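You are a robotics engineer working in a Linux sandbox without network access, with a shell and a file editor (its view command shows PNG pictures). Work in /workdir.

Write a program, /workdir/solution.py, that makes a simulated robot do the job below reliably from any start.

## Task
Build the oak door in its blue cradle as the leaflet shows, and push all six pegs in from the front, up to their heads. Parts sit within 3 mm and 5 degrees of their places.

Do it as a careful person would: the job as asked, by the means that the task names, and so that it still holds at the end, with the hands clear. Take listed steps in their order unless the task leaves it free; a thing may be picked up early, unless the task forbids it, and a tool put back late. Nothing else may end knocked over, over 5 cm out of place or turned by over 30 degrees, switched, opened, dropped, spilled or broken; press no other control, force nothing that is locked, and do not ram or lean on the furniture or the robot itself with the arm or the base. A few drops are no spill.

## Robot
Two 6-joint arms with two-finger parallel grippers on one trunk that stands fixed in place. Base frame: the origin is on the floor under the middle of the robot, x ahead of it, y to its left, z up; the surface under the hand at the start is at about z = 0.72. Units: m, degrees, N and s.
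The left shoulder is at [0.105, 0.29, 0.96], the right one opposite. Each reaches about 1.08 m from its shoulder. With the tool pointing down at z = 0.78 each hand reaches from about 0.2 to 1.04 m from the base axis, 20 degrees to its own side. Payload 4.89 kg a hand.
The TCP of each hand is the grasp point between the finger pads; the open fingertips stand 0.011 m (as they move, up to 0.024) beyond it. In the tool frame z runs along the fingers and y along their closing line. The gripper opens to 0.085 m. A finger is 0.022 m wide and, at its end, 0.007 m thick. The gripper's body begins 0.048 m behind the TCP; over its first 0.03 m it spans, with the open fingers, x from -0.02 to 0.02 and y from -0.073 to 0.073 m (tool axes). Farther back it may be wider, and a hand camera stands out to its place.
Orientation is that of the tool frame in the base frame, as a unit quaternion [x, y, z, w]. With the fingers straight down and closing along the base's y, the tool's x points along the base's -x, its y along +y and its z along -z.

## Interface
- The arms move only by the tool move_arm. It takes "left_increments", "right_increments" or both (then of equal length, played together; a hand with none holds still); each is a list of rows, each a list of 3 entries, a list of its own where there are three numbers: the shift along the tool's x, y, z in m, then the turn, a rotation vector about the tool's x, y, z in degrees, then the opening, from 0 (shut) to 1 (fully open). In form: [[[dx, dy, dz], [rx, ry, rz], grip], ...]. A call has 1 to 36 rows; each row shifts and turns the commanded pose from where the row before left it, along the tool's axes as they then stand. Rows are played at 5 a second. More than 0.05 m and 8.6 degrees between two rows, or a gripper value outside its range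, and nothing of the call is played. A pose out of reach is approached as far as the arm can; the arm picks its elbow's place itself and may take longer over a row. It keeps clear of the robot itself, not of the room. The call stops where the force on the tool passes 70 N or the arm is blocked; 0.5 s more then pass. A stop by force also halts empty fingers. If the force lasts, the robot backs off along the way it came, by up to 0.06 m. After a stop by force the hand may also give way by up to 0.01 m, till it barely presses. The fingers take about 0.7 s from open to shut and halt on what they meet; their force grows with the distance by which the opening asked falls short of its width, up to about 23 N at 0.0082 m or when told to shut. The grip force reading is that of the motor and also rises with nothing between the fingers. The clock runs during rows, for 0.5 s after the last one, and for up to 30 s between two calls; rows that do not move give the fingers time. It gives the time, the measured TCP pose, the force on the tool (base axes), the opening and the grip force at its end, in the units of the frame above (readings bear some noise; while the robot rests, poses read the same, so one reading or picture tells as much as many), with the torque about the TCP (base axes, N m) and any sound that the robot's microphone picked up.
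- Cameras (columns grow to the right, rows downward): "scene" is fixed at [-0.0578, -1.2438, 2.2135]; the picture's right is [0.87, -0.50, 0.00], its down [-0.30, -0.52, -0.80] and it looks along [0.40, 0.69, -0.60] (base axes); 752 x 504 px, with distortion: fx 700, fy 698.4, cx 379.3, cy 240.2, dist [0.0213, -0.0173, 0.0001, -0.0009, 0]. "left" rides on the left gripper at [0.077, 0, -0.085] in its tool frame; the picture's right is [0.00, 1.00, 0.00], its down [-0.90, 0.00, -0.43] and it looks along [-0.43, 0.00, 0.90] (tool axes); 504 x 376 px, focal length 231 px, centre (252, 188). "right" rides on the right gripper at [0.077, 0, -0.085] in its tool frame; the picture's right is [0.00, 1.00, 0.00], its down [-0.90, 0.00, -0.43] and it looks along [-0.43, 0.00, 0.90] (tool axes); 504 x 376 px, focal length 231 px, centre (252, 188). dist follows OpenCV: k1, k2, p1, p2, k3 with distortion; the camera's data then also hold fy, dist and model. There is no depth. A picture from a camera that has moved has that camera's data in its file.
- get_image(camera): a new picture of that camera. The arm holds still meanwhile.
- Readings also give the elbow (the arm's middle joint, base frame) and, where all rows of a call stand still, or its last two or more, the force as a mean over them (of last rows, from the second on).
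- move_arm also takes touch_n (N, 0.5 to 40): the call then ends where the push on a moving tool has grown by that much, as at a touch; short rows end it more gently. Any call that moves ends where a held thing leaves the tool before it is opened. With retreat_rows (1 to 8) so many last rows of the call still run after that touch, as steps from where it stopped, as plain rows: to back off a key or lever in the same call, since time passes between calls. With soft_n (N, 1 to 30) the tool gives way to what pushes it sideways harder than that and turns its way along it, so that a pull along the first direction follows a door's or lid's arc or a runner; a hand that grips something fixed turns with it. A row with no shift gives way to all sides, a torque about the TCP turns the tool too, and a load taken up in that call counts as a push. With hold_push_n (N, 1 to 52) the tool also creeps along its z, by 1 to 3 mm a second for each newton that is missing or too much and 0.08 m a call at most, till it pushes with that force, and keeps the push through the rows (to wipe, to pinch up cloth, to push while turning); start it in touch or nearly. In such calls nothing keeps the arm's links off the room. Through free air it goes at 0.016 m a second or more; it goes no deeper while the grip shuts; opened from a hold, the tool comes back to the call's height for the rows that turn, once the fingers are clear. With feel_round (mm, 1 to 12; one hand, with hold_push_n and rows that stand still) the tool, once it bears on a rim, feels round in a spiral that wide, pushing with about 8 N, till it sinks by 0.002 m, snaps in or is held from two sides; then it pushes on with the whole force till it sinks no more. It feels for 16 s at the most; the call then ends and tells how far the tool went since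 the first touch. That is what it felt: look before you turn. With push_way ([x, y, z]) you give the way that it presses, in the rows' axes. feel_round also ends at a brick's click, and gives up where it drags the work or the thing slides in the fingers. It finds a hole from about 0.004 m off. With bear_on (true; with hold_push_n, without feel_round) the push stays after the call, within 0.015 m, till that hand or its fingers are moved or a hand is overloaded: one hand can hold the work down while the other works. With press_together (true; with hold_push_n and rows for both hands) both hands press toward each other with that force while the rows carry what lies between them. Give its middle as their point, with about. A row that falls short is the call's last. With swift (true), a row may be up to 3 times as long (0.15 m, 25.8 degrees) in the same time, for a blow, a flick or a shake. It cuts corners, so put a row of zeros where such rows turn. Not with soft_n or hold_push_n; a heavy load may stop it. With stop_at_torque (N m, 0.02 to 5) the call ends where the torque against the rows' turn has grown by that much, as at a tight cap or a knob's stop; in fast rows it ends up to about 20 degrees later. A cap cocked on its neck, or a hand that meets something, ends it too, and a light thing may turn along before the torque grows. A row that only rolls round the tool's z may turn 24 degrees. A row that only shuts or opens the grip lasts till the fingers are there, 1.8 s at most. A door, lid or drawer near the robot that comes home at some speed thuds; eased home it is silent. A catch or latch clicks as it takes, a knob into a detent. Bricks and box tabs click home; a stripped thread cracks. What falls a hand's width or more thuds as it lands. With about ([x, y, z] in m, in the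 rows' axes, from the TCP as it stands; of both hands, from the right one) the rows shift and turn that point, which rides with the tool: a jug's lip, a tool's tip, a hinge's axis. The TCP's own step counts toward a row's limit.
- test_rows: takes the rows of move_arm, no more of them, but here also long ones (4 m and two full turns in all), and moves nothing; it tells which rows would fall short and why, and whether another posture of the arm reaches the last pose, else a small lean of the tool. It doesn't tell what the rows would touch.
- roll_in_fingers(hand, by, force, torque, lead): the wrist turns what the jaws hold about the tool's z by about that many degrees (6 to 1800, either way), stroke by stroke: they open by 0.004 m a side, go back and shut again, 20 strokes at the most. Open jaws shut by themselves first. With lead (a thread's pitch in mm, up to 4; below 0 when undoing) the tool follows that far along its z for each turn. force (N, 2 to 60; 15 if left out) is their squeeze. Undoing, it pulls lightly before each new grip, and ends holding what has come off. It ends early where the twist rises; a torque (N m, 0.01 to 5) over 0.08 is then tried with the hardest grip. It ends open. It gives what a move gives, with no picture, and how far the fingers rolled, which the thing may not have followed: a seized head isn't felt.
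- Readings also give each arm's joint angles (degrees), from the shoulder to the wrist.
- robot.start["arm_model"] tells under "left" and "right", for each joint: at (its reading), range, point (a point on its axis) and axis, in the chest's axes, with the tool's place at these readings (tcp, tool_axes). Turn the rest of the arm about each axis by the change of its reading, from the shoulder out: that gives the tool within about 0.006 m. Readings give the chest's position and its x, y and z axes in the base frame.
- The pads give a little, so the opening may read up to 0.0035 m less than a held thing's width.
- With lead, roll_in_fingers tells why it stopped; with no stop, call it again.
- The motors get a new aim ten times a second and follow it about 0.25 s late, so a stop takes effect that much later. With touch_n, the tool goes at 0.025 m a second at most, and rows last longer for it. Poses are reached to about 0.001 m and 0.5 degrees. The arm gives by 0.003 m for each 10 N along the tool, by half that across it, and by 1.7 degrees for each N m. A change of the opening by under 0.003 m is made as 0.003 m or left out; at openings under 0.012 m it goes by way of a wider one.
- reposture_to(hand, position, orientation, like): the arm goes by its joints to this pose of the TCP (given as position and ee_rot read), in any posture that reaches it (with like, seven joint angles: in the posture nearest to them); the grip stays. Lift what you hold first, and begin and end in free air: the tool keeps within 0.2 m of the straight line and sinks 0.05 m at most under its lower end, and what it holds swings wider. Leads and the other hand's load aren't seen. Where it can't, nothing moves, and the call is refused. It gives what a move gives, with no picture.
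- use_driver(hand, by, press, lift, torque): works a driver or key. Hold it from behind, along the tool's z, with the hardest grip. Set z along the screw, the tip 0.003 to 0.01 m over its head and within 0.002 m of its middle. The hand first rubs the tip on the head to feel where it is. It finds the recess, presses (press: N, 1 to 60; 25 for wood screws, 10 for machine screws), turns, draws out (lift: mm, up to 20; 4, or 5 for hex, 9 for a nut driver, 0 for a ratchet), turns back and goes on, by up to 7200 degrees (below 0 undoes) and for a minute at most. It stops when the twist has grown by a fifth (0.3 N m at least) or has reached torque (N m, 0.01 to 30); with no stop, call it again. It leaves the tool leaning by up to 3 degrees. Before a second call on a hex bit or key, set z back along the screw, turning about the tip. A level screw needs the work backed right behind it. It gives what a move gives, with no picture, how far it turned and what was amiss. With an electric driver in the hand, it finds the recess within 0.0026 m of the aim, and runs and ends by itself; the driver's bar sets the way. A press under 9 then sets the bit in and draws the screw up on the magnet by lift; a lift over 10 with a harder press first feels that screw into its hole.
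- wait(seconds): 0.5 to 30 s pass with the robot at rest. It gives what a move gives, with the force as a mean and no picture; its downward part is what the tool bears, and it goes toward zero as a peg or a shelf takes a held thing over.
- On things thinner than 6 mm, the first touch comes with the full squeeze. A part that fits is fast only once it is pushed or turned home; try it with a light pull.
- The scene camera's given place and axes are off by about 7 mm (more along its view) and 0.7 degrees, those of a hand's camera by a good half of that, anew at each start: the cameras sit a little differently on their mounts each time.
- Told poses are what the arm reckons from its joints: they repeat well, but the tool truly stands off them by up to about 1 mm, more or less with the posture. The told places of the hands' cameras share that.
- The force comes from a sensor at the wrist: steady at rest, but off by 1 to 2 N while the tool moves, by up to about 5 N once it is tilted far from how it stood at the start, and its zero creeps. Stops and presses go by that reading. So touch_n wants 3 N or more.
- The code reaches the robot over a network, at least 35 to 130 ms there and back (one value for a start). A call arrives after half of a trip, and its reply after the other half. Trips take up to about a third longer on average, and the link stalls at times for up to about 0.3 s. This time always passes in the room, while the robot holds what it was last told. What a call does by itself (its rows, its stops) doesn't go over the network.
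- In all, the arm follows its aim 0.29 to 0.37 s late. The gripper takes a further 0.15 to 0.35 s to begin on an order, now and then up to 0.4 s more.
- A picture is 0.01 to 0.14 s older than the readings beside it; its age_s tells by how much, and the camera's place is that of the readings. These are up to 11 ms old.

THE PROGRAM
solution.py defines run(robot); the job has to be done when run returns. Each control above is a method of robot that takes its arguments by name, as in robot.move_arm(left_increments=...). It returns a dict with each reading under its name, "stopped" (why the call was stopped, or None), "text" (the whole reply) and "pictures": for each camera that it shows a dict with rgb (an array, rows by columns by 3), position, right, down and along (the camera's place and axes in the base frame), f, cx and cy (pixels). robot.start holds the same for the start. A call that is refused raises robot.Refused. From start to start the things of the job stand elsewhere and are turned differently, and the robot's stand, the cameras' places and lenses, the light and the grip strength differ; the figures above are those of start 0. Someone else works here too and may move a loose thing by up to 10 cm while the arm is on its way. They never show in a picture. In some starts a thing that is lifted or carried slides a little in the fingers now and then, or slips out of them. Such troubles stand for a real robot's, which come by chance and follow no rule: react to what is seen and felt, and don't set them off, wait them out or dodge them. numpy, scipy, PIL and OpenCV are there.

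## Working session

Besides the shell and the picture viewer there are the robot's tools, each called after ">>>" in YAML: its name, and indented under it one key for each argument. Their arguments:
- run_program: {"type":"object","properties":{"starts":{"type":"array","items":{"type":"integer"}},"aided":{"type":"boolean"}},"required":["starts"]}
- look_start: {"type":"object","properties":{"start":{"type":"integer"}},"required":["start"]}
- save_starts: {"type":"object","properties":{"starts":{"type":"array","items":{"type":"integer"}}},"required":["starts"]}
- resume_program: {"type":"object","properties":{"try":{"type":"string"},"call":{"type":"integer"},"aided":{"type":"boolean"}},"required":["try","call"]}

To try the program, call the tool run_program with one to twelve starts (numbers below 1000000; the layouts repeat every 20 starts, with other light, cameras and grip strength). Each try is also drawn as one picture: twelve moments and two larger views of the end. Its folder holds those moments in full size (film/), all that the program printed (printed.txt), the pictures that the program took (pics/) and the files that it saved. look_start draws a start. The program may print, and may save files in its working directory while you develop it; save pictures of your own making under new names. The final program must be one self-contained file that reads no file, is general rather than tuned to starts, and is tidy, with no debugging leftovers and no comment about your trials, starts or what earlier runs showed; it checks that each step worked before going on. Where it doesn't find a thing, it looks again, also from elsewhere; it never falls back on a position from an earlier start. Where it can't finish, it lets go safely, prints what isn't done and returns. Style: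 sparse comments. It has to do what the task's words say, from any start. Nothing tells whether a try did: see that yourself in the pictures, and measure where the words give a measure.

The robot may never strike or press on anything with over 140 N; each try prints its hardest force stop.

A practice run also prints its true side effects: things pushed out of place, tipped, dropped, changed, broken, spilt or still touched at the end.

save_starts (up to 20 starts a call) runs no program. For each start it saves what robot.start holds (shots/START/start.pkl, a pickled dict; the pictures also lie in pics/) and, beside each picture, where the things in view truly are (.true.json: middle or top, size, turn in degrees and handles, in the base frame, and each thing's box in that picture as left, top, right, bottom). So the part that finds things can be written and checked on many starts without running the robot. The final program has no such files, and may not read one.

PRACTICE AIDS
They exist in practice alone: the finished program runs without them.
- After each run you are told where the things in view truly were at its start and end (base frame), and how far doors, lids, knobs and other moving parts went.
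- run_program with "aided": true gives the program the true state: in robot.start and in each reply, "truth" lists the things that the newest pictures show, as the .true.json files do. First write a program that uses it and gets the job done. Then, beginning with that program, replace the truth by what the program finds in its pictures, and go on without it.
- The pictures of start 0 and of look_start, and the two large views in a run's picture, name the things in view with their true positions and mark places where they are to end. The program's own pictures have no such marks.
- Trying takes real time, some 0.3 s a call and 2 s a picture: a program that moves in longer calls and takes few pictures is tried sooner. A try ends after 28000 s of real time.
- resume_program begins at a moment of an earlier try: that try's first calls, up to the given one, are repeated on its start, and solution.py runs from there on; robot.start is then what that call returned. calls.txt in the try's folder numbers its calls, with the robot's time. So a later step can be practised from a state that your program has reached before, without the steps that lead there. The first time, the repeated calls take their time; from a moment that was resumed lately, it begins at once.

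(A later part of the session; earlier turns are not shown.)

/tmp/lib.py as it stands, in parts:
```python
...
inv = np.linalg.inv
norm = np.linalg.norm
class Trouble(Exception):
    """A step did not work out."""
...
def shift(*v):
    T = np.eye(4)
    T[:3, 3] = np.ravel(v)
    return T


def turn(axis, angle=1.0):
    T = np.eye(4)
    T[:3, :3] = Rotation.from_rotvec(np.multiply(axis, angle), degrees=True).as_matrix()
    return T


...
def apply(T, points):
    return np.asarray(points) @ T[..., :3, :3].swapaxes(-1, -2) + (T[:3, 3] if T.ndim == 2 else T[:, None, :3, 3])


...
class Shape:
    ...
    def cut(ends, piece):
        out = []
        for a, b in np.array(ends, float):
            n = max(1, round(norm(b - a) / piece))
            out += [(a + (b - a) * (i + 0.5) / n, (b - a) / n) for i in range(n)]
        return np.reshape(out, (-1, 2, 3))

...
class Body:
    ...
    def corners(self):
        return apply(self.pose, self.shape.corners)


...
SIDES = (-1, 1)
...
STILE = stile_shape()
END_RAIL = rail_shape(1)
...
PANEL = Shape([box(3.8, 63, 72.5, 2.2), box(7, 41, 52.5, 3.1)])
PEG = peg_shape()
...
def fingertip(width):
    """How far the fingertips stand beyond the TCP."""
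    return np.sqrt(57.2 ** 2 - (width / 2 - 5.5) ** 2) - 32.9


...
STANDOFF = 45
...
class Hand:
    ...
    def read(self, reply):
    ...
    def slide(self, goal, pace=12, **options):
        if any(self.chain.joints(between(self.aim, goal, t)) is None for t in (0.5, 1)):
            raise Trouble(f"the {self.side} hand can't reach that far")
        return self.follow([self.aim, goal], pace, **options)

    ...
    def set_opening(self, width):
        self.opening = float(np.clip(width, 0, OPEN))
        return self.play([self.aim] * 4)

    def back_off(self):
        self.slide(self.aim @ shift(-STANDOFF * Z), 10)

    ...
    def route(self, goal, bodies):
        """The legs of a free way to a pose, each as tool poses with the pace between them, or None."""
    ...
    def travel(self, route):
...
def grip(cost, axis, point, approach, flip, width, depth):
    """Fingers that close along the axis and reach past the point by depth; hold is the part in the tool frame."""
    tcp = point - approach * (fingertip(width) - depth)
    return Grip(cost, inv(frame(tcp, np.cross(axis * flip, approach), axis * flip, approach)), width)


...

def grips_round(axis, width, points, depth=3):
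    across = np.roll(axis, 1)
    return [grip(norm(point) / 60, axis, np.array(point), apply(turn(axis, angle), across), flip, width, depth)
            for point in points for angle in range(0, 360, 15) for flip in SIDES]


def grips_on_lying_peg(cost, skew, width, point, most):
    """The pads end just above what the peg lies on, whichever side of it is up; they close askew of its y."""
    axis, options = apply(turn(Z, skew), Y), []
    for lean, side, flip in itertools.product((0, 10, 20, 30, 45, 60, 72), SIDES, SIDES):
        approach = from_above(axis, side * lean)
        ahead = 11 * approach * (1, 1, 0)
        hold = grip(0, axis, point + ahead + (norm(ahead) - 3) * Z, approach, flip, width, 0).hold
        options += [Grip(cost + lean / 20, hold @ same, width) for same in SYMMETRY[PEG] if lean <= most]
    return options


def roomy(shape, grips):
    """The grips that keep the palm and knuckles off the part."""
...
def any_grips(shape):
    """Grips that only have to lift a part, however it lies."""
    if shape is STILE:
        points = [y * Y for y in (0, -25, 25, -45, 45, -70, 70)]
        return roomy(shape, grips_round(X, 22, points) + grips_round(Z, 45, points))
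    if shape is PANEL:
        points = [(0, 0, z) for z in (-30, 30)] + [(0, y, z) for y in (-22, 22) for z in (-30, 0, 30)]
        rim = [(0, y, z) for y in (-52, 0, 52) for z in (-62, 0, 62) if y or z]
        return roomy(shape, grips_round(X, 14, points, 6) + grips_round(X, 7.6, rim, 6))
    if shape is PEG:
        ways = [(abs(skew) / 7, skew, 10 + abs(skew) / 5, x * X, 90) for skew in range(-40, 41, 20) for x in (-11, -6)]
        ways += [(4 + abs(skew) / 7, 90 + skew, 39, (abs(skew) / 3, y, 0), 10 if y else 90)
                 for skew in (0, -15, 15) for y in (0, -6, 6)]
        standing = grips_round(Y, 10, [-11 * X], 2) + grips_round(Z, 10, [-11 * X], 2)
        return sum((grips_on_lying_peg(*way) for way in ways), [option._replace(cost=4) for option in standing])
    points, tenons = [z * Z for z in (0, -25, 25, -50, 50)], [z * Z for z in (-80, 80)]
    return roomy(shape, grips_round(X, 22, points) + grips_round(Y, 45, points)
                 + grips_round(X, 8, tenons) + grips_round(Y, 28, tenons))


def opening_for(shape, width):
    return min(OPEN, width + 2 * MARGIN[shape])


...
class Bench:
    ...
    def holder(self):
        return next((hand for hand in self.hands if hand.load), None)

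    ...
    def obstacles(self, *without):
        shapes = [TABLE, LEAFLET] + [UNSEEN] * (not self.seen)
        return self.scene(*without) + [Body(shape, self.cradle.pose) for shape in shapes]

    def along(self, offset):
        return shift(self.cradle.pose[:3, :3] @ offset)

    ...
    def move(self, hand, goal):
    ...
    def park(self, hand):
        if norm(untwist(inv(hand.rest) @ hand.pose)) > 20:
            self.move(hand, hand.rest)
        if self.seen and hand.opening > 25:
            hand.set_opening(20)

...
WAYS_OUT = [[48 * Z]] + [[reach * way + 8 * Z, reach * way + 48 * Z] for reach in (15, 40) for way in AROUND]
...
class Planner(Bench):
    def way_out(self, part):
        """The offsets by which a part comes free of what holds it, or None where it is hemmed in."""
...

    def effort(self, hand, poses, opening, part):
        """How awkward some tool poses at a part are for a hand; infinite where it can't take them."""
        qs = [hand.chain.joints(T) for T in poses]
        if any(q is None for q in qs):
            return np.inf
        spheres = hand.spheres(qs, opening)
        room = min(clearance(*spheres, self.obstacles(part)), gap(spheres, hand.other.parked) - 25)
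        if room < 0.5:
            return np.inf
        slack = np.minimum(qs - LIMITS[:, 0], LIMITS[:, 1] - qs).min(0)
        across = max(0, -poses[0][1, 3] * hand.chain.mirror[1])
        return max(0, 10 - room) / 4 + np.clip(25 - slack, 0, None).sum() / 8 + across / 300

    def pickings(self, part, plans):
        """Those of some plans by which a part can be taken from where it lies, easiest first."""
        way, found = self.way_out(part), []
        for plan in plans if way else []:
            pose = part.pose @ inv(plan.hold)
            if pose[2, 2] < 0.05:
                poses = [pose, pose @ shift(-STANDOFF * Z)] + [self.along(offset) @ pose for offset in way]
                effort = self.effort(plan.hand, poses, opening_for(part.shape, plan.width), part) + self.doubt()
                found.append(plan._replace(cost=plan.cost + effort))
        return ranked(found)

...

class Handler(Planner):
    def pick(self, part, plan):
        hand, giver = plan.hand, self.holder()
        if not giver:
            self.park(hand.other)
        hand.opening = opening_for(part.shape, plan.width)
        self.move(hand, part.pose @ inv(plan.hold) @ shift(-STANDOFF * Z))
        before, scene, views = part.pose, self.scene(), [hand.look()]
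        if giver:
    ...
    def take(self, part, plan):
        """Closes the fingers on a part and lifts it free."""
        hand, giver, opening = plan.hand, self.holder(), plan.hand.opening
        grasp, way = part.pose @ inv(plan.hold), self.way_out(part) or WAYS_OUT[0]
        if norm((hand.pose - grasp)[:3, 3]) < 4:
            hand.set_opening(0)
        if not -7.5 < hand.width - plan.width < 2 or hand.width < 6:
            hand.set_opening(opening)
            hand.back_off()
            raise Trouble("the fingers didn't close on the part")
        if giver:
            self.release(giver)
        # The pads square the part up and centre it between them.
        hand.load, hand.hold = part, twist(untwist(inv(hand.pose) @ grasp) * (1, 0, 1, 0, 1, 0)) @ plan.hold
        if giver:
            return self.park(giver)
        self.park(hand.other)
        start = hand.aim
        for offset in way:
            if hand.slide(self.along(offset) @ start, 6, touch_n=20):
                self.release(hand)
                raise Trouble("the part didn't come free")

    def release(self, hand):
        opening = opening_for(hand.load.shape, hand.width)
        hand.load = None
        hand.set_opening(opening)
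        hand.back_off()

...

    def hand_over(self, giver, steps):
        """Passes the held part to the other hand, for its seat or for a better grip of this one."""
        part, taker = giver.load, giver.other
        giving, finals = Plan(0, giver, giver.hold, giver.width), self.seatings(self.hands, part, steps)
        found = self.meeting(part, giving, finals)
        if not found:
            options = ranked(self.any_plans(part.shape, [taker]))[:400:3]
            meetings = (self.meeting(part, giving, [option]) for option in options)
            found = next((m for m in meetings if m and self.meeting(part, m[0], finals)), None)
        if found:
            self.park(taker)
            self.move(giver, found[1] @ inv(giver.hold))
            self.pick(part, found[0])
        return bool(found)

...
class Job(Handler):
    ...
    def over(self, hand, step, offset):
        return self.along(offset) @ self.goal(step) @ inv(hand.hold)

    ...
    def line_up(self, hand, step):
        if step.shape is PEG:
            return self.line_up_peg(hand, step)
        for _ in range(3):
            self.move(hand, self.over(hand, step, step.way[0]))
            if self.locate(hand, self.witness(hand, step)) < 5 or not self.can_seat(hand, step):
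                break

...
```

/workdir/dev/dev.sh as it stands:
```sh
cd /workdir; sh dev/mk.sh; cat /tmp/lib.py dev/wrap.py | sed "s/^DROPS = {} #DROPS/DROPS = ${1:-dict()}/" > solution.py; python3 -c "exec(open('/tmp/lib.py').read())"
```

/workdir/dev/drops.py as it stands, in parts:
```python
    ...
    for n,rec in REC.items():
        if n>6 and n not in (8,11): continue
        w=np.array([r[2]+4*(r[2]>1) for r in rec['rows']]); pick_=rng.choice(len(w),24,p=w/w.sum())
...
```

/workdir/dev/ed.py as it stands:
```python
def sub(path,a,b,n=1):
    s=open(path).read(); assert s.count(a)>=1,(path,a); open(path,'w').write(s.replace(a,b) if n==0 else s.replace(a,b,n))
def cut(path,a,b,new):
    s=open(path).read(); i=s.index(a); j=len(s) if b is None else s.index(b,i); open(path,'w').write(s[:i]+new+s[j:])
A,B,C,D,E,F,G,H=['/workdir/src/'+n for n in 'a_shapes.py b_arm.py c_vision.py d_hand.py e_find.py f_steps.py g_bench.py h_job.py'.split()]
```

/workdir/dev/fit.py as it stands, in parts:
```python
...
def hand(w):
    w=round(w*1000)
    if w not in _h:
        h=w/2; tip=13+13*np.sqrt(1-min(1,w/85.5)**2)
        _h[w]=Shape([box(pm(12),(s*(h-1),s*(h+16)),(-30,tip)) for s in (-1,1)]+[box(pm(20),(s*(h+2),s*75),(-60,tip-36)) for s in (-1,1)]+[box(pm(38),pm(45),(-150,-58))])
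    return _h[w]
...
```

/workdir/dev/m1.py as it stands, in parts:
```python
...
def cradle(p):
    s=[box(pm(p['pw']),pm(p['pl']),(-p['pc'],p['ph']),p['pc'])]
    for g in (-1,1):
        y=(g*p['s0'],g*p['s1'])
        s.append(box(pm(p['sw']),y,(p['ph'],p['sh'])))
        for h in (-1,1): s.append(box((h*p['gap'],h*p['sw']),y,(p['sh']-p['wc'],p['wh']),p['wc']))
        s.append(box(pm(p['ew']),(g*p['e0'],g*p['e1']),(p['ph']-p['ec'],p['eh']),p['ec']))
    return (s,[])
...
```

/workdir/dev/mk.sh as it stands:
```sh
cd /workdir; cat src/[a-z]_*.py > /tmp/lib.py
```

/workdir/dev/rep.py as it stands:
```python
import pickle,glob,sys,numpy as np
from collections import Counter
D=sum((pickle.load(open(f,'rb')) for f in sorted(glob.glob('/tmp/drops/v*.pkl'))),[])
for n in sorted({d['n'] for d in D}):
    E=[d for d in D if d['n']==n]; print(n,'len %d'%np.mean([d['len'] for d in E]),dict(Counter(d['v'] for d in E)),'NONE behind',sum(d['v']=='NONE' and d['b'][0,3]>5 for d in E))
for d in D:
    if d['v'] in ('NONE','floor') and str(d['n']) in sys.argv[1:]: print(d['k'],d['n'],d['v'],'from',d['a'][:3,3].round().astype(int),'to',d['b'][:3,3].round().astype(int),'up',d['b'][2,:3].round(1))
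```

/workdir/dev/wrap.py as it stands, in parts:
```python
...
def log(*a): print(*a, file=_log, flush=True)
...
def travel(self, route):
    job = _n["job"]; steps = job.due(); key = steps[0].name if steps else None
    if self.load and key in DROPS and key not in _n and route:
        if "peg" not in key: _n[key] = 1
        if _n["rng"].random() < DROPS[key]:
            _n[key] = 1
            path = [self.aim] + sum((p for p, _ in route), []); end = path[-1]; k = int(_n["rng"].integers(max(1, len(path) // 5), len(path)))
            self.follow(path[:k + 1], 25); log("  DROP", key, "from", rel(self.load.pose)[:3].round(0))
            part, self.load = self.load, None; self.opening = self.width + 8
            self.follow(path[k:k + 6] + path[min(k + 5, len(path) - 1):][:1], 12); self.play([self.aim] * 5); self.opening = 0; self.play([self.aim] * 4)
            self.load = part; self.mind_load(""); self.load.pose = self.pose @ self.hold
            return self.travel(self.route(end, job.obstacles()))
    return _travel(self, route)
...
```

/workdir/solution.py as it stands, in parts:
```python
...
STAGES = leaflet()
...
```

```bash
cd /workdir && export OMP_NUM_THREADS=1 OPENBLAS_NUM_THREADS=1 && cat > /tmp/e4.py <<'EOF'
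exec(open('/workdir/dev/ed.py').read())
sub(F,'''def grips_on_lying_peg(''','''def grips_under_rim():
    """Grips that come in at a slant, with one finger under a panel's overhanging rim."""
    options = []
    for y, z, angle in itertools.product((-55, -28, 0, 28, 55), (-64, -32, 0, 32, 64), range(0, 360, 30)):
        inward = apply(turn(X, angle), Y)
        if (abs((0, y, z) - 10.5 * inward) > PANEL.hi).any():
            for slant, flip in itertools.product((-35, -25, -15, 15, 25, 35), SIDES):
                axis, approach = apply(turn(np.cross(X, inward), slant), [X, inward])
                options.append(grip(2 + abs(slant) / 10, axis, np.array((0, y, z)), approach, flip, 13, 7))
    return options


def grips_on_lying_peg(''')
sub(F,'''        points = [y * Y for y in (0, -25, 25, -45, 45, -70, 70)]
        return roomy(shape, grips_round(X, 22, points) + grips_round(Z, 45, points))
''','''        points = [y * Y for y in (0, -25, 25, -45, 45, -70, 70)]
        shallow = [(0, y, z) for y in (0, -60, 60, -110, 110) for z in (-14, 14)]
        return roomy(shape, grips_round(X, 22, points) + grips_round(Z, 45, points) + grips_round(X, 22, shallow, cost=2))
''')
sub(F,'''grips_round(X, 7.6, rim, 6))''','''grips_round(X, 7.6, rim, 6) + grips_under_rim())''')
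sub(F,'''def grips_round(axis, width, points, depth=3):''','''def grips_round(axis, width, points, depth=3, cost=0):''')
sub(F,'''    return [grip(norm(point) / 60, axis''','''    return [grip(cost + norm(point) / 60, axis''')
sub(F,'''grips_round(Y, 10, [-11 * X], 2) + grips_round(Z, 10, [-11 * X], 2)
        return sum((grips_on_lying_peg(*way) for way in ways), [option._replace(cost=4) for option in standing])''',
'''grips_round(Y, 10, [-11 * X], 2, 4) + grips_round(Z, 10, [-11 * X], 2, 4)
        return sum((grips_on_lying_peg(*way) for way in ways), standing)''')
sub(F,'''    return roomy(shape, grips_round(X, 22, points) + grips_round(Y, 45, points)
''','''    shallow = [(0, y, z) for y in (-14, 14) for z in (0, -50, 50)]
    return roomy(shape, grips_round(X, 22, points) + grips_round(Y, 45, points) + grips_round(X, 22, shallow, cost=2)
''')
sub(F,'''def opening_for(''','''def squared(hold, width):
    """The pads turn a part square and centre it between them."""
    axis = hold[:3, abs(hold[1, :3]).argmax()]
    pads = shift((fingertip(width) - 7) * Z)
    tilt = Rotation.align_vectors([Y], [axis * np.sign(axis[1])])[0].as_rotvec(degrees=True)
    hold = pads @ turn(tilt) @ inv(pads) @ hold
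    return shift(-hold[1, 3] * Y) @ hold


def opening_for(''')
sub(H,'''                poses = [pose, pose @ shift(-STANDOFF * Z)] + [self.along(offset) @ pose for offset in way]
''','''                poses = [pose, pose @ shift(-STANDOFF * Z)] + self.lifting(part, pose, plan.width, way)
''')
sub(H,'''    def effort(self''','''    def lifting(self, part, tool, width, way):
        """The tool's poses along a way out; it goes higher by as much as the part droops once it is gripped."""
        gripped = tool @ squared(inv(tool) @ part.pose, width)
        droop = max(0, (part.corners() - apply(gripped, part.shape.corners))[:, 2].max() - 3)
        return [self.along(offset) @ tool for offset in way[:-1] + [way[-1] + droop * Z]]

    def effort(self''')
cut(H,'''        hand, giver, opening = plan.hand, self.holder(), plan.hand.opening''','''                self.release(hand)
                raise Trouble("the part didn't come free")''','''        hand, giver, opening = plan.hand, self.holder(), plan.hand.opening
        way = self.way_out(part) or WAYS_OUT[0]
        if norm((hand.pose - part.pose @ inv(plan.hold))[:3, 3]) < 4:
            hand.set_opening(0)
        if not -7.5 < hand.width - plan.width < 2 or hand.width < 6:
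            hand.set_opening(opening)
            hand.back_off()
            raise Trouble("the fingers didn't close on the part")
        if giver:
            self.release(giver)
        lifting = self.lifting(part, hand.aim, plan.width, way)
        hand.load, hand.hold = part, squared(inv(hand.pose) @ part.pose, plan.width)
        if giver:
            return self.park(giver)
        self.park(hand.other)
        for pose in lifting:
            if hand.slide(pose, 6, touch_n=20):
''')
sub(H,'''    def hand_over(self''','''    def carry(self, hand, goal):
        """Takes the load to a pose by a lane in front of the cradle, where it stays within reach if it falls."""
        for tool in (hand.pose, goal) if norm((hand.pose - goal)[:3, 3]) > 90 else ():
            behind = apply(inv(self.cradle.pose), (tool @ hand.hold)[:3, 3])[0] - LANE
            hand.travel(behind > 35 and hand.route(self.along(-behind * X) @ tool, self.obstacles()) or [])
        self.move(hand, goal)

    def hand_over(self''')
sub(H,'''            self.move(hand, self.over(hand, step, step.way[0]))
            if self.locate''','''            self.carry(hand, self.over(hand, step, step.way[0]))
            if self.locate''')
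sub(H,'''            self.move(giver, found[1] @ inv(giver.hold))''','''            self.carry(giver, found[1] @ inv(giver.hold))''')
sub(H,'''class Handler(Planner):''','''LANE = -110


class Handler(Planner):''')
EOF
python3 /tmp/e4.py && sh dev/mk.sh && python3 -c "
exec(open('/tmp/lib.py').read())
import scipy; print(scipy.__version__)
for s in (STILE,PANEL,END_RAIL,PEG): print(len(any_grips(s)))
" && sed -i 's/if n>6 and n not in (8,11): continue/if n>6: continue/' dev/drops.py && time (python3 dev/drops.py 0 3 > /tmp/o0 2>&1 & python3 dev/drops.py 1 4 > /tmp/o1 2>&1; wait); cat /tmp/o0 /tmp/o1
```

```text
1.16.1
572
1048
672
1744
0 {0: 283, 1: 374, 2: 688, 3: 640, 4: 1015, 5: 721, 6: 472, 7: 637, 8: 507, 9: 413, 10: 851, 11: 747, 12: 742} []
3 {0: 288, 1: 374, 2: 756, 3: 640, 4: 782, 5: 836, 6: 462, 7: 630, 8: 507, 9: 413, 10: 927, 11: 752, 12: 742} []
1 {0: 302, 1: 374, 2: 746, 3: 641, 4: 784, 5: 722, 6: 475, 7: 642, 8: 522, 9: 397, 10: 875, 11: 840, 12: 743} []
4 {0: 289, 1: 375, 2: 750, 3: 644, 4: 781, 5: 723, 6: 471, 7: 640, 8: 522, 9: 412, 10: 867, 11: 746, 12: 735} []
real	1m22.281s
user	2m31.209s
sys	0m1.119s
```

```bash
cd /workdir && export OMP_NUM_THREADS=1 OPENBLAS_NUM_THREADS=1 && time (timeout 570 python3 dev/cover.py all 0 3 > /tmp/o0 2>&1 & timeout 570 python3 dev/cover.py all 1 4 > /tmp/o1 2>&1; wait); cat /tmp/o0 /tmp/o1; ls -la /tmp/drops/v*; python3 dev/rep.py 0 1 2 3 6 | cut -c1-90
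```

```text
-rw-r--r-- 1 agent agent 65425 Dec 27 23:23 /tmp/drops/v0.pkl
-rw-r--r-- 1 agent agent 65424 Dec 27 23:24 /tmp/drops/v1.pkl
-rw-r--r-- 1 agent agent 65383 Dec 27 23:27 /tmp/drops/v3.pkl
-rw-r--r-- 1 agent agent 65387 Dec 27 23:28 /tmp/drops/v4.pkl
0 len 290 {'pick': 88, 'NONE': 8} NONE behind 5
1 len 374 {'pick': 93, 'NONE': 3} NONE behind 1
2 len 735 {'pick': 95, 'NONE': 1} NONE behind 1
3 len 641 {'pick': 91, 'NONE': 5} NONE behind 3
4 len 840 {'rake': 6, 'NONE': 15, 'pick': 74, 'tip': 1} NONE behind 15
5 len 750 {'pick': 79, 'NONE': 14, 'rake': 2, 'tip': 1} NONE behind 12
6 len 469 {'pick': 91, 'NONE': 5} NONE behind 5
0 0 NONE from [-11   0 133] to [76  6 11] up [ 1.  0. -0.]
0 2 NONE from [ -11 -158  214] to [  72 -221   11] up [-1. -0.  0.]
0 3 NONE from [  0   0 160] to [ 39   0 156] up [-0.4 -0.   0.9]
1 0 NONE from [-11  -1 133] to [73 -3 11] up [1. 0. 0.]
1 0 NONE from [-11  -1 133] to [76 -5 11] up [ 1. -0. -0.]
1 1 NONE from [-138  227  181] to [-33 222  30] up [-0.6  0.8  0.1]
1 3 NONE from [-11  -1 214] to [128   4  12] up [-1. -0.  0.]
1 6 NONE from [  0   0 303] to [ 61 -47 130] up [ 0.7 -0.6  0.4]
3 0 NONE from [-55   0 134] to [-80   0  11] up [1. 0. 0.]
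3 0 NONE from [-55   0 134] to [-75  -4  11] up [ 1.  0. -0.]
3 0 NONE from [-11   0 133] to [79  3 11] up [ 1. -0. -0.]
3 1 NONE from [  0 158 160] to [-38 236  24] up [-0.5 -0.8 -0. ]
3 6 NONE from [  0   0 247] to [  7   0 246] up [ 0.2 -0.  -1. ]
3 6 NONE from [  0   0 247] to [  7   0 246] up [ 0.2  0.  -1. ]
4 0 NONE from [-55   2 134] to [-78  -5  11] up [1. 0. 0.]
4 0 NONE from [  0   0 132] to [ 79 -15  11] up [ 1. -0. -0.]
4 1 NONE from [-11 156 214] to [129 167  12] up [-1.  -0.   0.1]
4 3 NONE from [  0   0 160] to [-45   0 151] up [0.6 0.  0.8]
4 3 NONE from [-94 235 158] to [  0 226  18] up [ 0.9  0.3 -0. ]
4 3 NONE from [  0   0 213] to [140  22  11] up [-1.  0. -0.]
4 6 NONE from [  0   0 247] to [  7   0 246] up [ 0.2  0.  -1. ]
4 6 NONE from [  0   0 247] to [  7   0 246] up [ 0.2  0.  -1. ]
real	8m43.101s
user	15m54.972s
sys	0m0.616s
```

```bash
cd /workdir && python3 dev/rep.py 4 5 | grep from | cut -c1-90; sh dev/dev.sh '{"lower stile":.2,"left rail":.15,"right rail":.15,"centre rail":.3,"left panel":1,"right panel":1,"upper stile":.2}'; python3 - <<'EOF'
exec(open('/workdir/dev/ed.py').read())
W='/workdir/dev/wrap.py'
sub(W,'''        if "peg" not in key: _n[key] = 1
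''','')
EOF
sh dev/dev.sh '{"lower stile":.1,"left rail":.1,"right rail":.1,"centre rail":.15,"left panel":.55,"right panel":.55,"upper stile":.1}'; python3 - <<'EOF'
s=open('/workdir/solution.py').read()
s+='''
STAGES[4:] = []
'''
open('/workdir/solution.py','w').write(s)
EOF
```

```text
0 4 NONE from [  0  79 160] to [141  80   7] up [-1. -0. -0.]
0 4 NONE from [  0  79 160] to [112 159  10] up [ 1. -0. -0.]
0 4 NONE from [  0  79 160] to [117  87  10] up [-1.   0.  -0.1]
0 5 NONE from [  0 -79 160] to [108 -75  62] up [-0.6 -0.   0.8]
0 5 NONE from [  0 -79 160] to [110 -89  63] up [-0.5  0.   0.8]
0 5 NONE from [  0 -79 160] to [107 -76  61] up [-0.6 -0.   0.8]
0 5 NONE from [  0 -79 160] to [ 81 -75 103] up [-1.  -0.   0.3]
1 4 NONE from [  0  79 160] to [136  84   7] up [-1. -0.  0.]
1 4 NONE from [  0  79 160] to [117  69  10] up [-1.  -0.  -0.1]
1 4 NONE from [  0  79 160] to [142  76   7] up [-1.  0.  0.]
1 4 NONE from [  0  79 160] to [142  80   7] up [-1.  0. -0.]
1 4 NONE from [  0  79 160] to [117  74  10] up [-1.   0.  -0.1]
1 4 NONE from [  0  79 160] to [142  78   7] up [-1. -0.  0.]
1 5 NONE from [  0 -79 160] to [ 81 -76 103] up [-1.  -0.   0.3]
1 5 NONE from [  0 -79 160] to [ 93 -83  60] up [-0.7 -0.   0.7]
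1 5 NONE from [  0 -79 160] to [ 59 -10  56] up [ 0.7 -0.7 -0.1]
1 5 NONE from [ -89 -218  202] to [ -67 -210   39] up [-0.9  0.   0.5]
3 4 NONE from [  0  79 160] to [142  79   7] up [-1. -0. -0.]
3 4 NONE from [  0  79 160] to [142  79   7] up [-1. -0.  0.]
3 5 NONE from [  0 -79 160] to [107 -76  61] up [-0.6 -0.   0.8]
3 5 NONE from [  0 -79 160] to [ 81 -82 103] up [-1.   0.   0.3]
3 5 NONE from [  0 -79 160] to [105 -79  61] up [-0.6 -0.   0.8]
3 5 NONE from [  0 -79 160] to [ 76 -76 110] up [-1.   0.1  0.1]
4 4 NONE from [  0  79 160] to [118  71  10] up [-1.   0.  -0.1]
4 4 NONE from [  0  79 160] to [72 26 55] up [ 0.8  0.4 -0.4]
4 4 NONE from [  0  79 160] to [145  80   7] up [-1. -0.  0.]
4 4 NONE from [  0  79 160] to [142  77   7] up [-1. -0.  0.]
4 5 NONE from [  18 -321  128] to [  52 -370   48] up [ 0.9 -0.3  0.3]
4 5 NONE from [  30 -320  113] to [   4 -314   65] up [0.5 0.  0.9]
```

>>> run_program:
  starts: [60,61,63,64,65,66,73,62]

```text
start 60: the program ran to its end; ended at 1108 s after 440 calls; force stops 0; side effects: none; picture: runs/026_start60/film.png
truly, at the start (base frame, m): grooved door stile middle [0.76, 0.354, 0.742], turned -92.0 degrees; grooved door stile middle [0.683, 0.317, 0.742], turned -91.0 degrees; end door rail middle [0.71, 0.64, 0.823], turned -90.0 degrees; centre door rail middle [0.91, 0.64, 0.823], turned -90.0 degrees; end door rail middle [0.81, 0.64, 0.823], turned -90.0 degrees; raised door panel middle [0.84, 0.03, 0.798], turned -90.0 degrees; raised door panel middle [0.92, 0.03, 0.798], turned -90.0 degrees; square headed peg middle [0.741, 0.115, 0.753], turned -90.0 degrees; square headed peg middle [0.741, 0.077, 0.753], turned -90.0 degrees; square headed peg middle [0.741, 0.039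, 0.753], turned -90.0 degrees; square headed peg middle [0.741, 0.001, 0.753], turned -90.0 degrees; square headed peg middle [0.741, -0.037, 0.753], turned -90.0 degrees; square headed peg middle [0.741, -0.075, 0.753], turned -90.0 degrees
truly, at the end (base frame, m): grooved door stile middle [0.89, 0.351, 0.792], turned -90.0 degrees; grooved door stile middle [0.89, 0.351, 0.967], turned -90.0 degrees; end door rail middle [0.89, 0.509, 0.88], turned -90.0 degrees; centre door rail middle [0.89, 0.351, 0.88], turned 90.0 degrees; end door rail middle [0.89, 0.193, 0.88], turned 90.0 degrees; raised door panel middle [0.891, 0.431, 0.879], turned 90.0 degrees; raised door panel middle [0.89, 0.272, 0.879], turned 90.0 degrees; square headed peg middle [0.741, 0.115, 0.753], turned -90.0 degrees; square headed peg middle [0.741, 0.077, 0.753], turned -90.0 degrees; square headed peg middle [0.741, 0.039, 0.753], turned -90.0 degrees; square headed peg middle [0.741, 0.001, 0.753], turned -90.0 degrees; square headed peg middle [0.741, -0.037, 0.753], turned -90.0 degrees; square headed peg middle [0.741, -0.075, 0.753], turned -90.0 degrees
Not done: lower left peg, lower centre peg, lower right peg, upper left peg, upper centre peg, upper right peg

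start 61: the program ran to its end; ended at 913 s after 355 calls; force stops 0; side effects: none; picture: runs/026_start61/film.png
truly, at the start (base frame, m): grooved door stile middle [0.738, 0.156, 0.742], turned -104.0 degrees; grooved door stile middle [0.619, 0.093, 0.742], turned -101.0 degrees; end door rail middle [0.66, 0.39, 0.823], turned -90.0 degrees; centre door rail middle [0.86, 0.39, 0.823], turned -90.0 degrees; end door rail middle [0.76, 0.39, 0.823], turned -90.0 degrees; raised door panel middle [0.79, -0.22, 0.798], turned -90.0 degrees; raised door panel middle [0.87, -0.22, 0.798], turned -90.0 degrees; square headed peg middle [0.691, -0.135, 0.753], turned -90.0 degrees; square headed peg middle [0.691, -0.173, 0.753], turned -90.0 degrees; square headed peg middle [0.691, -0.211, 0.753], turned -90.0 degrees; square headed peg middle [0.691, -0.249, 0.753], turned -90.0 degrees; square headed peg middle [0.691, -0.287, 0.753], turned -90.0 degrees; square headed peg middle [0.691, -0.325, 0.753], turned -90.0 degrees
truly, at the end (base frame, m): grooved door stile middle [0.84, 0.1, 0.792], turned -90.0 degrees; grooved door stile middle [0.84, 0.1, 0.967], turned -90.0 degrees; end door rail middle [0.841, 0.258, 0.88], turned -90.0 degrees; centre door rail middle [0.84, 0.101, 0.88], turned -91.0 degrees; end door rail middle [0.84, -0.057, 0.88], turned 90.0 degrees; raised door panel middle [0.841, 0.18, 0.879], turned -90.0 degrees; raised door panel middle [0.84, 0.023, 0.879], turned -90.0 degrees; square headed peg middle [0.691, -0.135, 0.753], turned -90.0 degrees; square headed peg middle [0.691, -0.173, 0.753], turned -90.0 degrees; square headed peg middle [0.691, -0.211, 0.753], turned -90.0 degrees; square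 headed peg middle [0.691, -0.249, 0.753], turned -90.0 degrees; square headed peg middle [0.691, -0.287, 0.753], turned -90.0 degrees; square headed peg middle [0.691, -0.325, 0.753], turned -90.0 degrees
Not done: lower left peg, lower centre peg, lower right peg, upper left peg, upper centre peg, upper right peg

start 63: the program ran to its end; ended at 1263 s after 501 calls; force stops 0; side effects: none; picture: runs/026_start63/film.png
truly, at the start (base frame, m): grooved door stile middle [0.799, 0.225, 0.742], turned -98.0 degrees; grooved door stile middle [0.707, 0.282, 0.742], turned -89.0 degrees; end door rail middle [0.71, 0.54, 0.823], turned -90.0 degrees; centre door rail middle [0.91, 0.54, 0.823], turned -90.0 degrees; end door rail middle [0.81, 0.54, 0.823], turned -90.0 degrees; raised door panel middle [0.84, -0.07, 0.798], turned -90.0 degrees; raised door panel middle [0.92, -0.07, 0.798], turned -90.0 degrees; square headed peg middle [0.741, 0.015, 0.753], turned -90.0 degrees; square headed peg middle [0.741, -0.023, 0.753], turned -90.0 degrees; square headed peg middle [0.741, -0.061, 0.753], turned -90.0 degrees; square headed peg middle [0.741, -0.099, 0.753], turned -90.0 degrees; square headed peg middle [0.741, -0.137, 0.753], turned -90.0 degrees; square headed peg middle [0.741, -0.175, 0.753], turned -90.0 degrees
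truly, at the end (base frame, m): grooved door stile middle [0.89, 0.251, 0.792], turned -90.0 degrees; grooved door stile middle [0.89, 0.251, 0.967], turned -90.0 degrees; end door rail middle [0.89, 0.409, 0.88], turned -90.0 degrees; centre door rail middle [0.89, 0.251, 0.88], turned -90.0 degrees; end door rail middle [0.89, 0.093, 0.88], turned 90.0 degrees; raised door panel middle [0.89, 0.331, 0.879], turned -90.0 degrees; raised door panel middle [0.891, 0.174, 0.879], turned 90.0 degrees; square headed peg middle [0.741, 0.015, 0.753], turned -90.0 degrees; square headed peg middle [0.741, -0.023, 0.753], turned -90.0 degrees; square headed peg middle [0.741, -0.061, 0.753], turned -90.0 degrees; square headed peg middle [0.741, -0.099, 0.753], turned -90.0 degrees; square headed peg middle [0.741, -0.137, 0.753], turned -90.0 degrees; square headed peg middle [0.741, -0.175, 0.753], turned -90.0 degrees
Not done: lower left peg, lower centre peg, lower right peg, upper left peg, upper centre peg, upper right peg

start 64: the program ran to its end; ended at 729 s after 319 calls; force stops 0; side effects: none; picture: runs/026_start64/film.png
truly, at the start (base frame, m): grooved door stile middle [0.767, -0.119, 0.742], turned -91.0 degrees; grooved door stile middle [0.677, -0.142, 0.742], turned -85.0 degrees; end door rail middle [0.71, 0.14, 0.823], turned -90.0 degrees; centre door rail middle [0.91, 0.14, 0.823], turned -90.0 degrees; end door rail middle [0.81, 0.14, 0.823], turned -90.0 degrees; raised door panel middle [0.84, -0.47, 0.798], turned -90.0 degrees; raised door panel middle [0.92, -0.47, 0.798], turned -90.0 degrees; square headed peg middle [0.741, -0.385, 0.753], turned -90.0 degrees; square headed peg middle [0.741,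 -0.423, 0.753], turned -90.0 degrees; square headed peg middle [0.741, -0.461, 0.753], turned -90.0 degrees; square headed peg middle [0.741, -0.499, 0.753], turned -90.0 degrees; square headed peg middle [0.741, -0.537, 0.753], turned -90.0 degrees; square headed peg middle [0.741, -0.575, 0.753], turned -90.0 degrees
truly, at the end (base frame, m): grooved door stile middle [0.89, -0.151, 0.792], turned 90.0 degrees; grooved door stile middle [0.891, -0.151, 0.967], turned -90.0 degrees; end door rail middle [0.89, 0.007, 0.88], turned -89.0 degrees; centre door rail middle [0.891, -0.151, 0.88], turned -90.0 degrees; end door rail middle [0.891, -0.308, 0.88], turned 90.0 degrees; raised door panel middle [0.891, -0.072, 0.879], turned -90.0 degrees; raised door panel middle [0.891, -0.23, 0.879], turned 90.0 degrees; square headed peg middle [0.741, -0.385, 0.753], turned -90.0 degrees; square headed peg middle [0.741, -0.423, 0.753], turned -90.0 degrees; square headed peg middle [0.741, -0.461, 0.753], turned -90.0 degrees; square headed peg middle [0.741, -0.499, 0.753], turned -90.0 degrees; square headed peg middle [0.741, -0.537, 0.753], turned -90.0 degrees; square headed peg middle [0.741, -0.575, 0.753], turned -90.0 degrees
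Not done: lower left peg, lower centre peg, lower right peg, upper left peg, upper centre peg, upper right peg

start 65: the program ran to its end; ended at 2048 s after 739 calls; force stops 0; side effects: none; picture: runs/026_start65/film.png
truly, at the start (base frame, m): grooved door stile middle [0.617, 0.467, 0.742], turned -91.0 degrees; grooved door stile middle [0.525, 0.415, 0.742], turned -75.0 degrees; end door rail middle [0.56, 0.69, 0.823], turned -90.0 degrees; centre door rail middle [0.76, 0.69, 0.823], turned -90.0 degrees; end door rail middle [0.66, 0.69, 0.823], turned -90.0 degrees; raised door panel middle [0.69, 0.08, 0.798], turned -90.0 degrees; raised door panel middle [0.77, 0.08, 0.798], turned -90.0 degrees; square headed peg middle [0.591, 0.165, 0.753], turned -90.0 degrees; square headed peg middle [0.591, 0.127, 0.753], turned -90.0 degrees; square headed peg middle [0.591, 0.089, 0.753], turned -90.0 degrees; square headed peg middle [0.591, 0.051, 0.753], turned -90.0 degrees; square headed peg middle [0.591, 0.013, 0.753], turned -90.0 degrees; square headed peg middle [0.591, -0.025, 0.753], turned -90.0 degrees
truly, at the end (base frame, m): grooved door stile middle [0.74, 0.4, 0.792], turned -90.0 degrees; grooved door stile middle [0.74, 0.399, 0.967], turned -90.0 degrees; end door rail middle [0.739, 0.242, 0.88], turned 90.0 degrees; centre door rail middle [0.74, 0.4, 0.88], turned -90.0 degrees; end door rail middle [0.741, 0.557, 0.88], turned -90.0 degrees; raised door panel middle [0.739, 0.321, 0.879], turned 90.0 degrees; raised door panel middle [0.74, 0.478, 0.879], turned -90.0 degrees; square headed peg middle [0.591, 0.165, 0.753], turned -90.0 degrees; square headed peg middle [0.591, 0.127, 0.753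], turned -90.0 degrees; square headed peg middle [0.591, 0.089, 0.753], turned -90.0 degrees; square headed peg middle [0.591, 0.051, 0.753], turned -90.0 degrees; square headed peg middle [0.591, 0.013, 0.753], turned -90.0 degrees; square headed peg middle [0.591, -0.025, 0.753], turned -90.0 degrees
Not done: lower left peg, lower centre peg, lower right peg, upper left peg, upper centre peg, upper right peg

start 66: the program ran to its end; ended at 1514 s after 593 calls; force stops 0; side effects: door stile was dropped, not set down; door panel was dropped, not set down; door rail was dropped, not set down; picture: runs/026_start66/film.png
truly, at the start (base frame, m): grooved door stile middle [0.774, 0.196, 0.742], turned -93.0 degrees; grooved door stile middle [0.605, 0.212, 0.742], turned -95.0 degrees; end door rail middle [0.66, 0.49, 0.823], turned -90.0 degrees; centre door rail middle [0.86, 0.49, 0.823], turned -90.0 degrees; end door rail middle [0.76, 0.49, 0.823], turned -90.0 degrees; raised door panel middle [0.79, -0.12, 0.798], turned -90.0 degrees; raised door panel middle [0.87, -0.12, 0.798], turned -90.0 degrees; square headed peg middle [0.691, -0.035, 0.753], turned -90.0 degrees; square headed peg middle [0.691, -0.073, 0.753], turned -90.0 degrees; square headed peg middle [0.691, -0.111, 0.753], turned -90.0 degrees; square headed peg middle [0.691, -0.149, 0.753], turned -90.0 degrees; square headed peg middle [0.691, -0.187, 0.753], turned -90.0 degrees; square headed peg middle [0.691, -0.225, 0.753], turned -90.0 degrees; door leaflet middle [1.021, -0.105, 0.853], turned -98.0 degrees
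truly, at the end (base frame, m): grooved door stile middle [0.84, 0.2, 0.792], turned -90.0 degrees; grooved door stile middle [0.84, 0.2, 0.967], turned 90.0 degrees; end door rail middle [0.841, 0.042, 0.88], turned 90.0 degrees; centre door rail middle [0.84, 0.2, 0.88], turned -89.0 degrees; end door rail middle [0.84, 0.358, 0.88], turned -89.0 degrees; raised door panel middle [0.841, 0.121, 0.879], turned -90.0 degrees; raised door panel middle [0.84, 0.279, 0.879], turned -90.0 degrees; square headed peg middle [0.691, -0.035, 0.753], turned -90.0 degrees; square headed peg middle [0.691, -0.073, 0.753], turned -90.0 degrees; square headed peg middle [0.691, -0.111, 0.753], turned -90.0 degrees; square headed peg middle [0.691, -0.149, 0.753], turned -90.0 degrees; square headed peg middle [0.691, -0.187, 0.753], turned -90.0 degrees; square headed peg middle [0.691, -0.225, 0.753], turned -90.0 degrees
Not done: lower left peg, lower centre peg, lower right peg, upper left peg, upper centre peg, upper right peg

start 73: the program ran to its end; ended at 1217 s after 512 calls; force stops 0; side effects: none; picture: runs/026_start73/film.png
truly, at the start (base frame, m): grooved door stile middle [0.802, 0.097, 0.742], turned -88.0 degrees; grooved door stile middle [0.658, 0.15, 0.742], turned -113.0 degrees; end door rail middle [0.71, 0.44, 0.823], turned -90.0 degrees; centre door rail middle [0.91, 0.44, 0.823], turned -90.0 degrees; end door rail middle [0.81, 0.44, 0.823], turned -90.0 degrees; raised door panel middle [0.84, -0.17, 0.798], turned -90.0 degrees; raised door panel middle [0.92, -0.17, 0.798], turned -90.0 degrees; square headed peg middle [0.741, -0.085, 0.753], turned -90.0 degrees; square headed peg middle [0.741, -0.123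, 0.753], turned -90.0 degrees; square headed peg middle [0.741, -0.161, 0.753], turned -90.0 degrees; square headed peg middle [0.741, -0.199, 0.753], turned -90.0 degrees; square headed peg middle [0.741, -0.237, 0.753], turned -90.0 degrees; square headed peg middle [0.741, -0.275, 0.753], turned -90.0 degrees
truly, at the end (base frame, m): grooved door stile middle [0.89, 0.15, 0.792], turned -90.0 degrees; grooved door stile middle [0.658, 0.15, 0.742], turned -113.0 degrees; end door rail middle [0.89, 0.308, 0.88], turned -90.0 degrees; centre door rail middle [0.89, 0.15, 0.88], turned -90.0 degrees; end door rail middle [0.89, -0.007, 0.88], turned 90.0 degrees; raised door panel middle [0.89, 0.227, 0.879], turned -90.0 degrees; raised door panel middle [0.964, -0.074, 0.806], turned -36.0 degrees; square headed peg middle [0.741, -0.085, 0.753], turned -90.0 degrees; square headed peg middle [0.741, -0.123, 0.753], turned -90.0 degrees; square headed peg middle [0.741, -0.161, 0.753], turned -90.0 degrees; square headed peg middle [0.741, -0.199, 0.753], turned -90.0 degrees; square headed peg middle [0.741, -0.237, 0.753], turned -90.0 degrees; square headed peg middle [0.741, -0.275, 0.753], turned -90.0 degrees
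Stopped: no hand can take a part for the right panel
Not done: right panel, upper stile, lower left peg, lower centre peg, lower right peg, upper left peg, upper centre peg, upper right peg

start 62: the program ran to its end; ended at 1004 s after 400 calls; force stops 0; side effects: none; picture: runs/026_start62/film.png
truly, at the start (base frame, m): grooved door stile middle [0.716, 0.345, 0.742], turned -97.0 degrees; grooved door stile middle [0.625, 0.341, 0.742], turned -100.0 degrees; end door rail middle [0.66, 0.59, 0.823], turned -90.0 degrees; centre door rail middle [0.86, 0.59, 0.823], turned -90.0 degrees; end door rail middle [0.76, 0.59, 0.823], turned -90.0 degrees; raised door panel middle [0.79, -0.02, 0.798], turned -90.0 degrees; raised door panel middle [0.87, -0.02, 0.798], turned -90.0 degrees; square headed peg middle [0.691, 0.065, 0.753], turned -90.0 degrees; square headed peg middle [0.691, 0.027, 0.753], turned -90.0 degrees; square headed peg middle [0.691, -0.011, 0.753], turned -90.0 degrees; square headed peg middle [0.691, -0.049, 0.753], turned -90.0 degrees; square headed peg middle [0.691, -0.087, 0.753], turned -90.0 degrees; square headed peg middle [0.691, -0.125, 0.753], turned -90.0 degrees
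truly, at the end (base frame, m): grooved door stile middle [0.84, 0.3, 0.792], turned 90.0 degrees; grooved door stile middle [0.84, 0.3, 0.967], turned 90.0 degrees; end door rail middle [0.84, 0.458, 0.88], turned -90.0 degrees; centre door rail middle [0.84, 0.3, 0.88], turned -90.0 degrees; end door rail middle [0.841, 0.143, 0.88], turned 90.0 degrees; raised door panel middle [0.84, 0.379, 0.879], turned 90.0 degrees; raised door panel middle [0.84, 0.222, 0.879], turned -90.0 degrees; square headed peg middle [0.691, 0.065, 0.753], turned -90.0 degrees; square headed peg middle [0.691, 0.027, 0.753], turned -90.0 degrees; square headed peg middle [0.691, -0.011, 0.753], turned -90.0 degrees; square headed peg middle [0.691, -0.049, 0.753], turned -90.0 degrees; square headed peg middle [0.691, -0.087, 0.753], turned -90.0 degrees; square headed peg middle [0.691, -0.125, 0.753], turned -90.0 degrees
Not done: lower left peg, lower centre peg, lower right peg, upper left peg, upper centre peg, upper right peg
```

```bash
cd /workdir && cat > dev/sum2.sh <<'EOF'
#!/bin/bash
# one compact line per event
for d in "$@"; do echo "## $d $(tail -1 $d/log.txt)"; grep -v "^    [a-z_~^]" $d/log.txt | sed 's/\[ */[/g; s/  */ /g; s/\. / /g; s/\.\]/]/g' | awk '
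/DROP/{printf "\n %s", $0; ev=1; next} /lost at/{printf "\n NATURAL%s", $0; ev=1; next}
/HUNT/{k=$2 $3 $6 $7 $8; if (k!=last) printf " |H %s %s%s %s %s", $2, ($3=="True"?"":"NO"), $6, $7, $8; last=k; next}
/^== pick/{ if ($5=="giver") printf " |ho"; else if (ev) printf " |pick %s %s c%s %s", $3, substr($4,1,1), $6, $7; next}
/TROUBLE/{ if ($0!~/slipped/) {sub(/!! TROUBLE /,""); printf " |!!%s", substr($0,1,28)}; next}
/^== (set_down|rake|tip_up)/{printf " |%s", $2; next} /MISS/{printf " |MISS"; next} /BAD/{printf " |BAD"; next} /Error|Refused/{printf " |%s", $0; next} /seated -> False/{printf " |unseated"; next}
/stopped in row.*(block|passed)/{printf " |BLOCK"; next}
/CHECK.* ok/{n++; ev=0} END{print "\n  placed",n}' | cut -c1-420 | grep -v "^$"; done
EOF
bash dev/sum2.sh runs/026_*
```

```text
## runs/026_start60 done real 851s
  DROP lower stile from [-117 1 108] |H stile [-116 1 22] |pick stile l c0.0 w22
 NATURAL #88 lost at [-1 0 131] stopped in row 5 (left hand): the held thing left the tool; the commanded pose is now the measured one of 5  |H stile [-1 -1 73] |pick stile l c0.1 w22
  DROP centre rail from [-28 294 152] |H centre [-100 296 50] |pick centre l c2.4 w45
  DROP right panel from [-45 -78 308] |H panel [-38 -79 85] |pick panel r c7.5 w13 |!!the fingers didn't close on  |H panel [-39 -76 85] |pick panel l c3.8 w14
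  placed 7
## runs/026_start61 done real 730s
  DROP right rail from [-85 -160 214] |H end [-104 -35 11] |pick centre l c0.0 w45 |ho
  DROP left panel from [-70 -136 212] |H stile [-223 -7 23] |H panel [-147 -118 7] |pick panel r c14.4 w14 |tip_up |set_down |tip_up |ho
  placed 7
## runs/026_start62 done real 838s
  DROP lower stile from [-68 1 134] |H stile [-61 0 23] |pick stile l c1.0 w22
  DROP left panel from [-75 -321 126] |H panel [-119 -328 47] |pick panel l c1.0 w14
  DROP right panel from [-109 -319 127] |H panel [-119 -326 47] |pick panel l c1.5 w14
  DROP upper stile from [-25 0 305] |H stile [-82 -6 17] |pick stile r c3.0 w45 |ho
  placed 7
## runs/026_start63 done real 984s
  DROP centre rail from [-21 -1 214] |H centre [-143 7 43] |pick centre l c4.0 w45
  DROP right panel from [-146 -305 182] |ho |!!the fingers didn't close on  |ho |!!the fingers didn't close on  |ho |MISS |MISS |ho |!!the part isn't where it was |set_down |H stile [-189 33 22] |H panel [-101 -51 11] |rake |pick stile l c0.4 w22 |set_down |rake |!!the left hand was stopped: s |rake |H panel [-118 -52 8] |tip_up |ho
  placed 7
## runs/026_start64 done real 567s
  DROP right panel from [-93 -141 257] |H panel [27 -319 36] |pick panel r c6.8 w13 |!!the fingers didn't close on  |pick panel r c7.4 w13 |!!the fingers didn't close on  |pick panel r c9.2 w13
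  placed 7
## runs/026_start65 done real 2511s
 NATURAL #56 lost at [-113 157 266] stopped in row 9 (left hand): the held thing left the tool; the commanded pose is now the measured one of 9 thud |H end [-111 103 12] |pick end l c0.0 w45 |ho
  DROP left panel from [-87 -321 127] |H panel [-136 -319 53] |H peg NO[-149 -311 33] |H peg NO[-149 -349 33] |H peg NO[-149 -311 33] |H peg NO[-149 -349 33] |pick panel l c0.0 w14 |set_down
  DROP right panel from [-115 -77 118] |H panel [-115 -94 73] |H peg NO[-740 -402 -2720] |pick panel l c0.0 w14
 NATURAL #356 lost at [-32 -78 348] stopped in row 6 (left hand): the held thing left the tool; the commanded pose is now the measured one of 6 thud |H stile [-220 15 23] |H panel [-116 -45 11] |H peg NO[-740 -402 -2720] |rake |pick stile l c0.1 w22 |!!the part isn't where it was |rake |pick stile l c0.2 w22 |set_down |rake |H panel [-131 -50 7] |H peg NO[-740 -402 -2720] |tip_up |H panel [-117 -48 7] |H peg NO[-740 
  placed 7
## runs/026_start66 done real 1313s
  DROP left rail from [-69 159 215] |H end [-62 16 19] |pick end l c0.0 w45 |ho |ho
  DROP left panel from [-67 79 309] |H stile [-241 13 24] |H panel [-139 79 8] |pick panel l c6.7 w8 |tip_up |set_down
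  DROP right panel from [-276 -250 81] |H stile NO[-840 -199 -2720] |tip_up
 NATURAL #356 lost at [-115 -46 310] stopped in row 5 (left hand): the held thing left the tool; the commanded pose is now the measured one of 29 thud |H stile [-279 -237 24] |H panel [-135 -87 10] |tip_up |pick stile r c0.2 w22 |set_down |tip_up |H panel [-109 -88 10] |tip_up |ho
  DROP upper stile from [-61 -2 308] |H stile [-262 2 12] |pick stile r c1.1 w45 |ho |!!the part isn't where it was |ho
  placed 7
## runs/026_start73 done real 1159s
  DROP centre rail from [-94 172 176] |H centre [-52 177 87] |pick centre l c1.4 w45
  DROP left panel from [-72 -323 130] |H panel [-119 -315 48] |pick panel l c5.5 w14 |ho
  DROP right panel from [-90 -214 328] |H panel NO[-890 -151 -2720] |!!no hand can take a part for  |!!no hand can take a part for  |H panel [81 -216 79] |rake |!!no hand can take a part for  |rake |!!no hand can take a part for  |rake |!!no hand can take a part for  |rake |!!no hand can take a part for  |rake |!!no hand can take a part for  |rake |!!no hand can take a part for 
  placed 5
```

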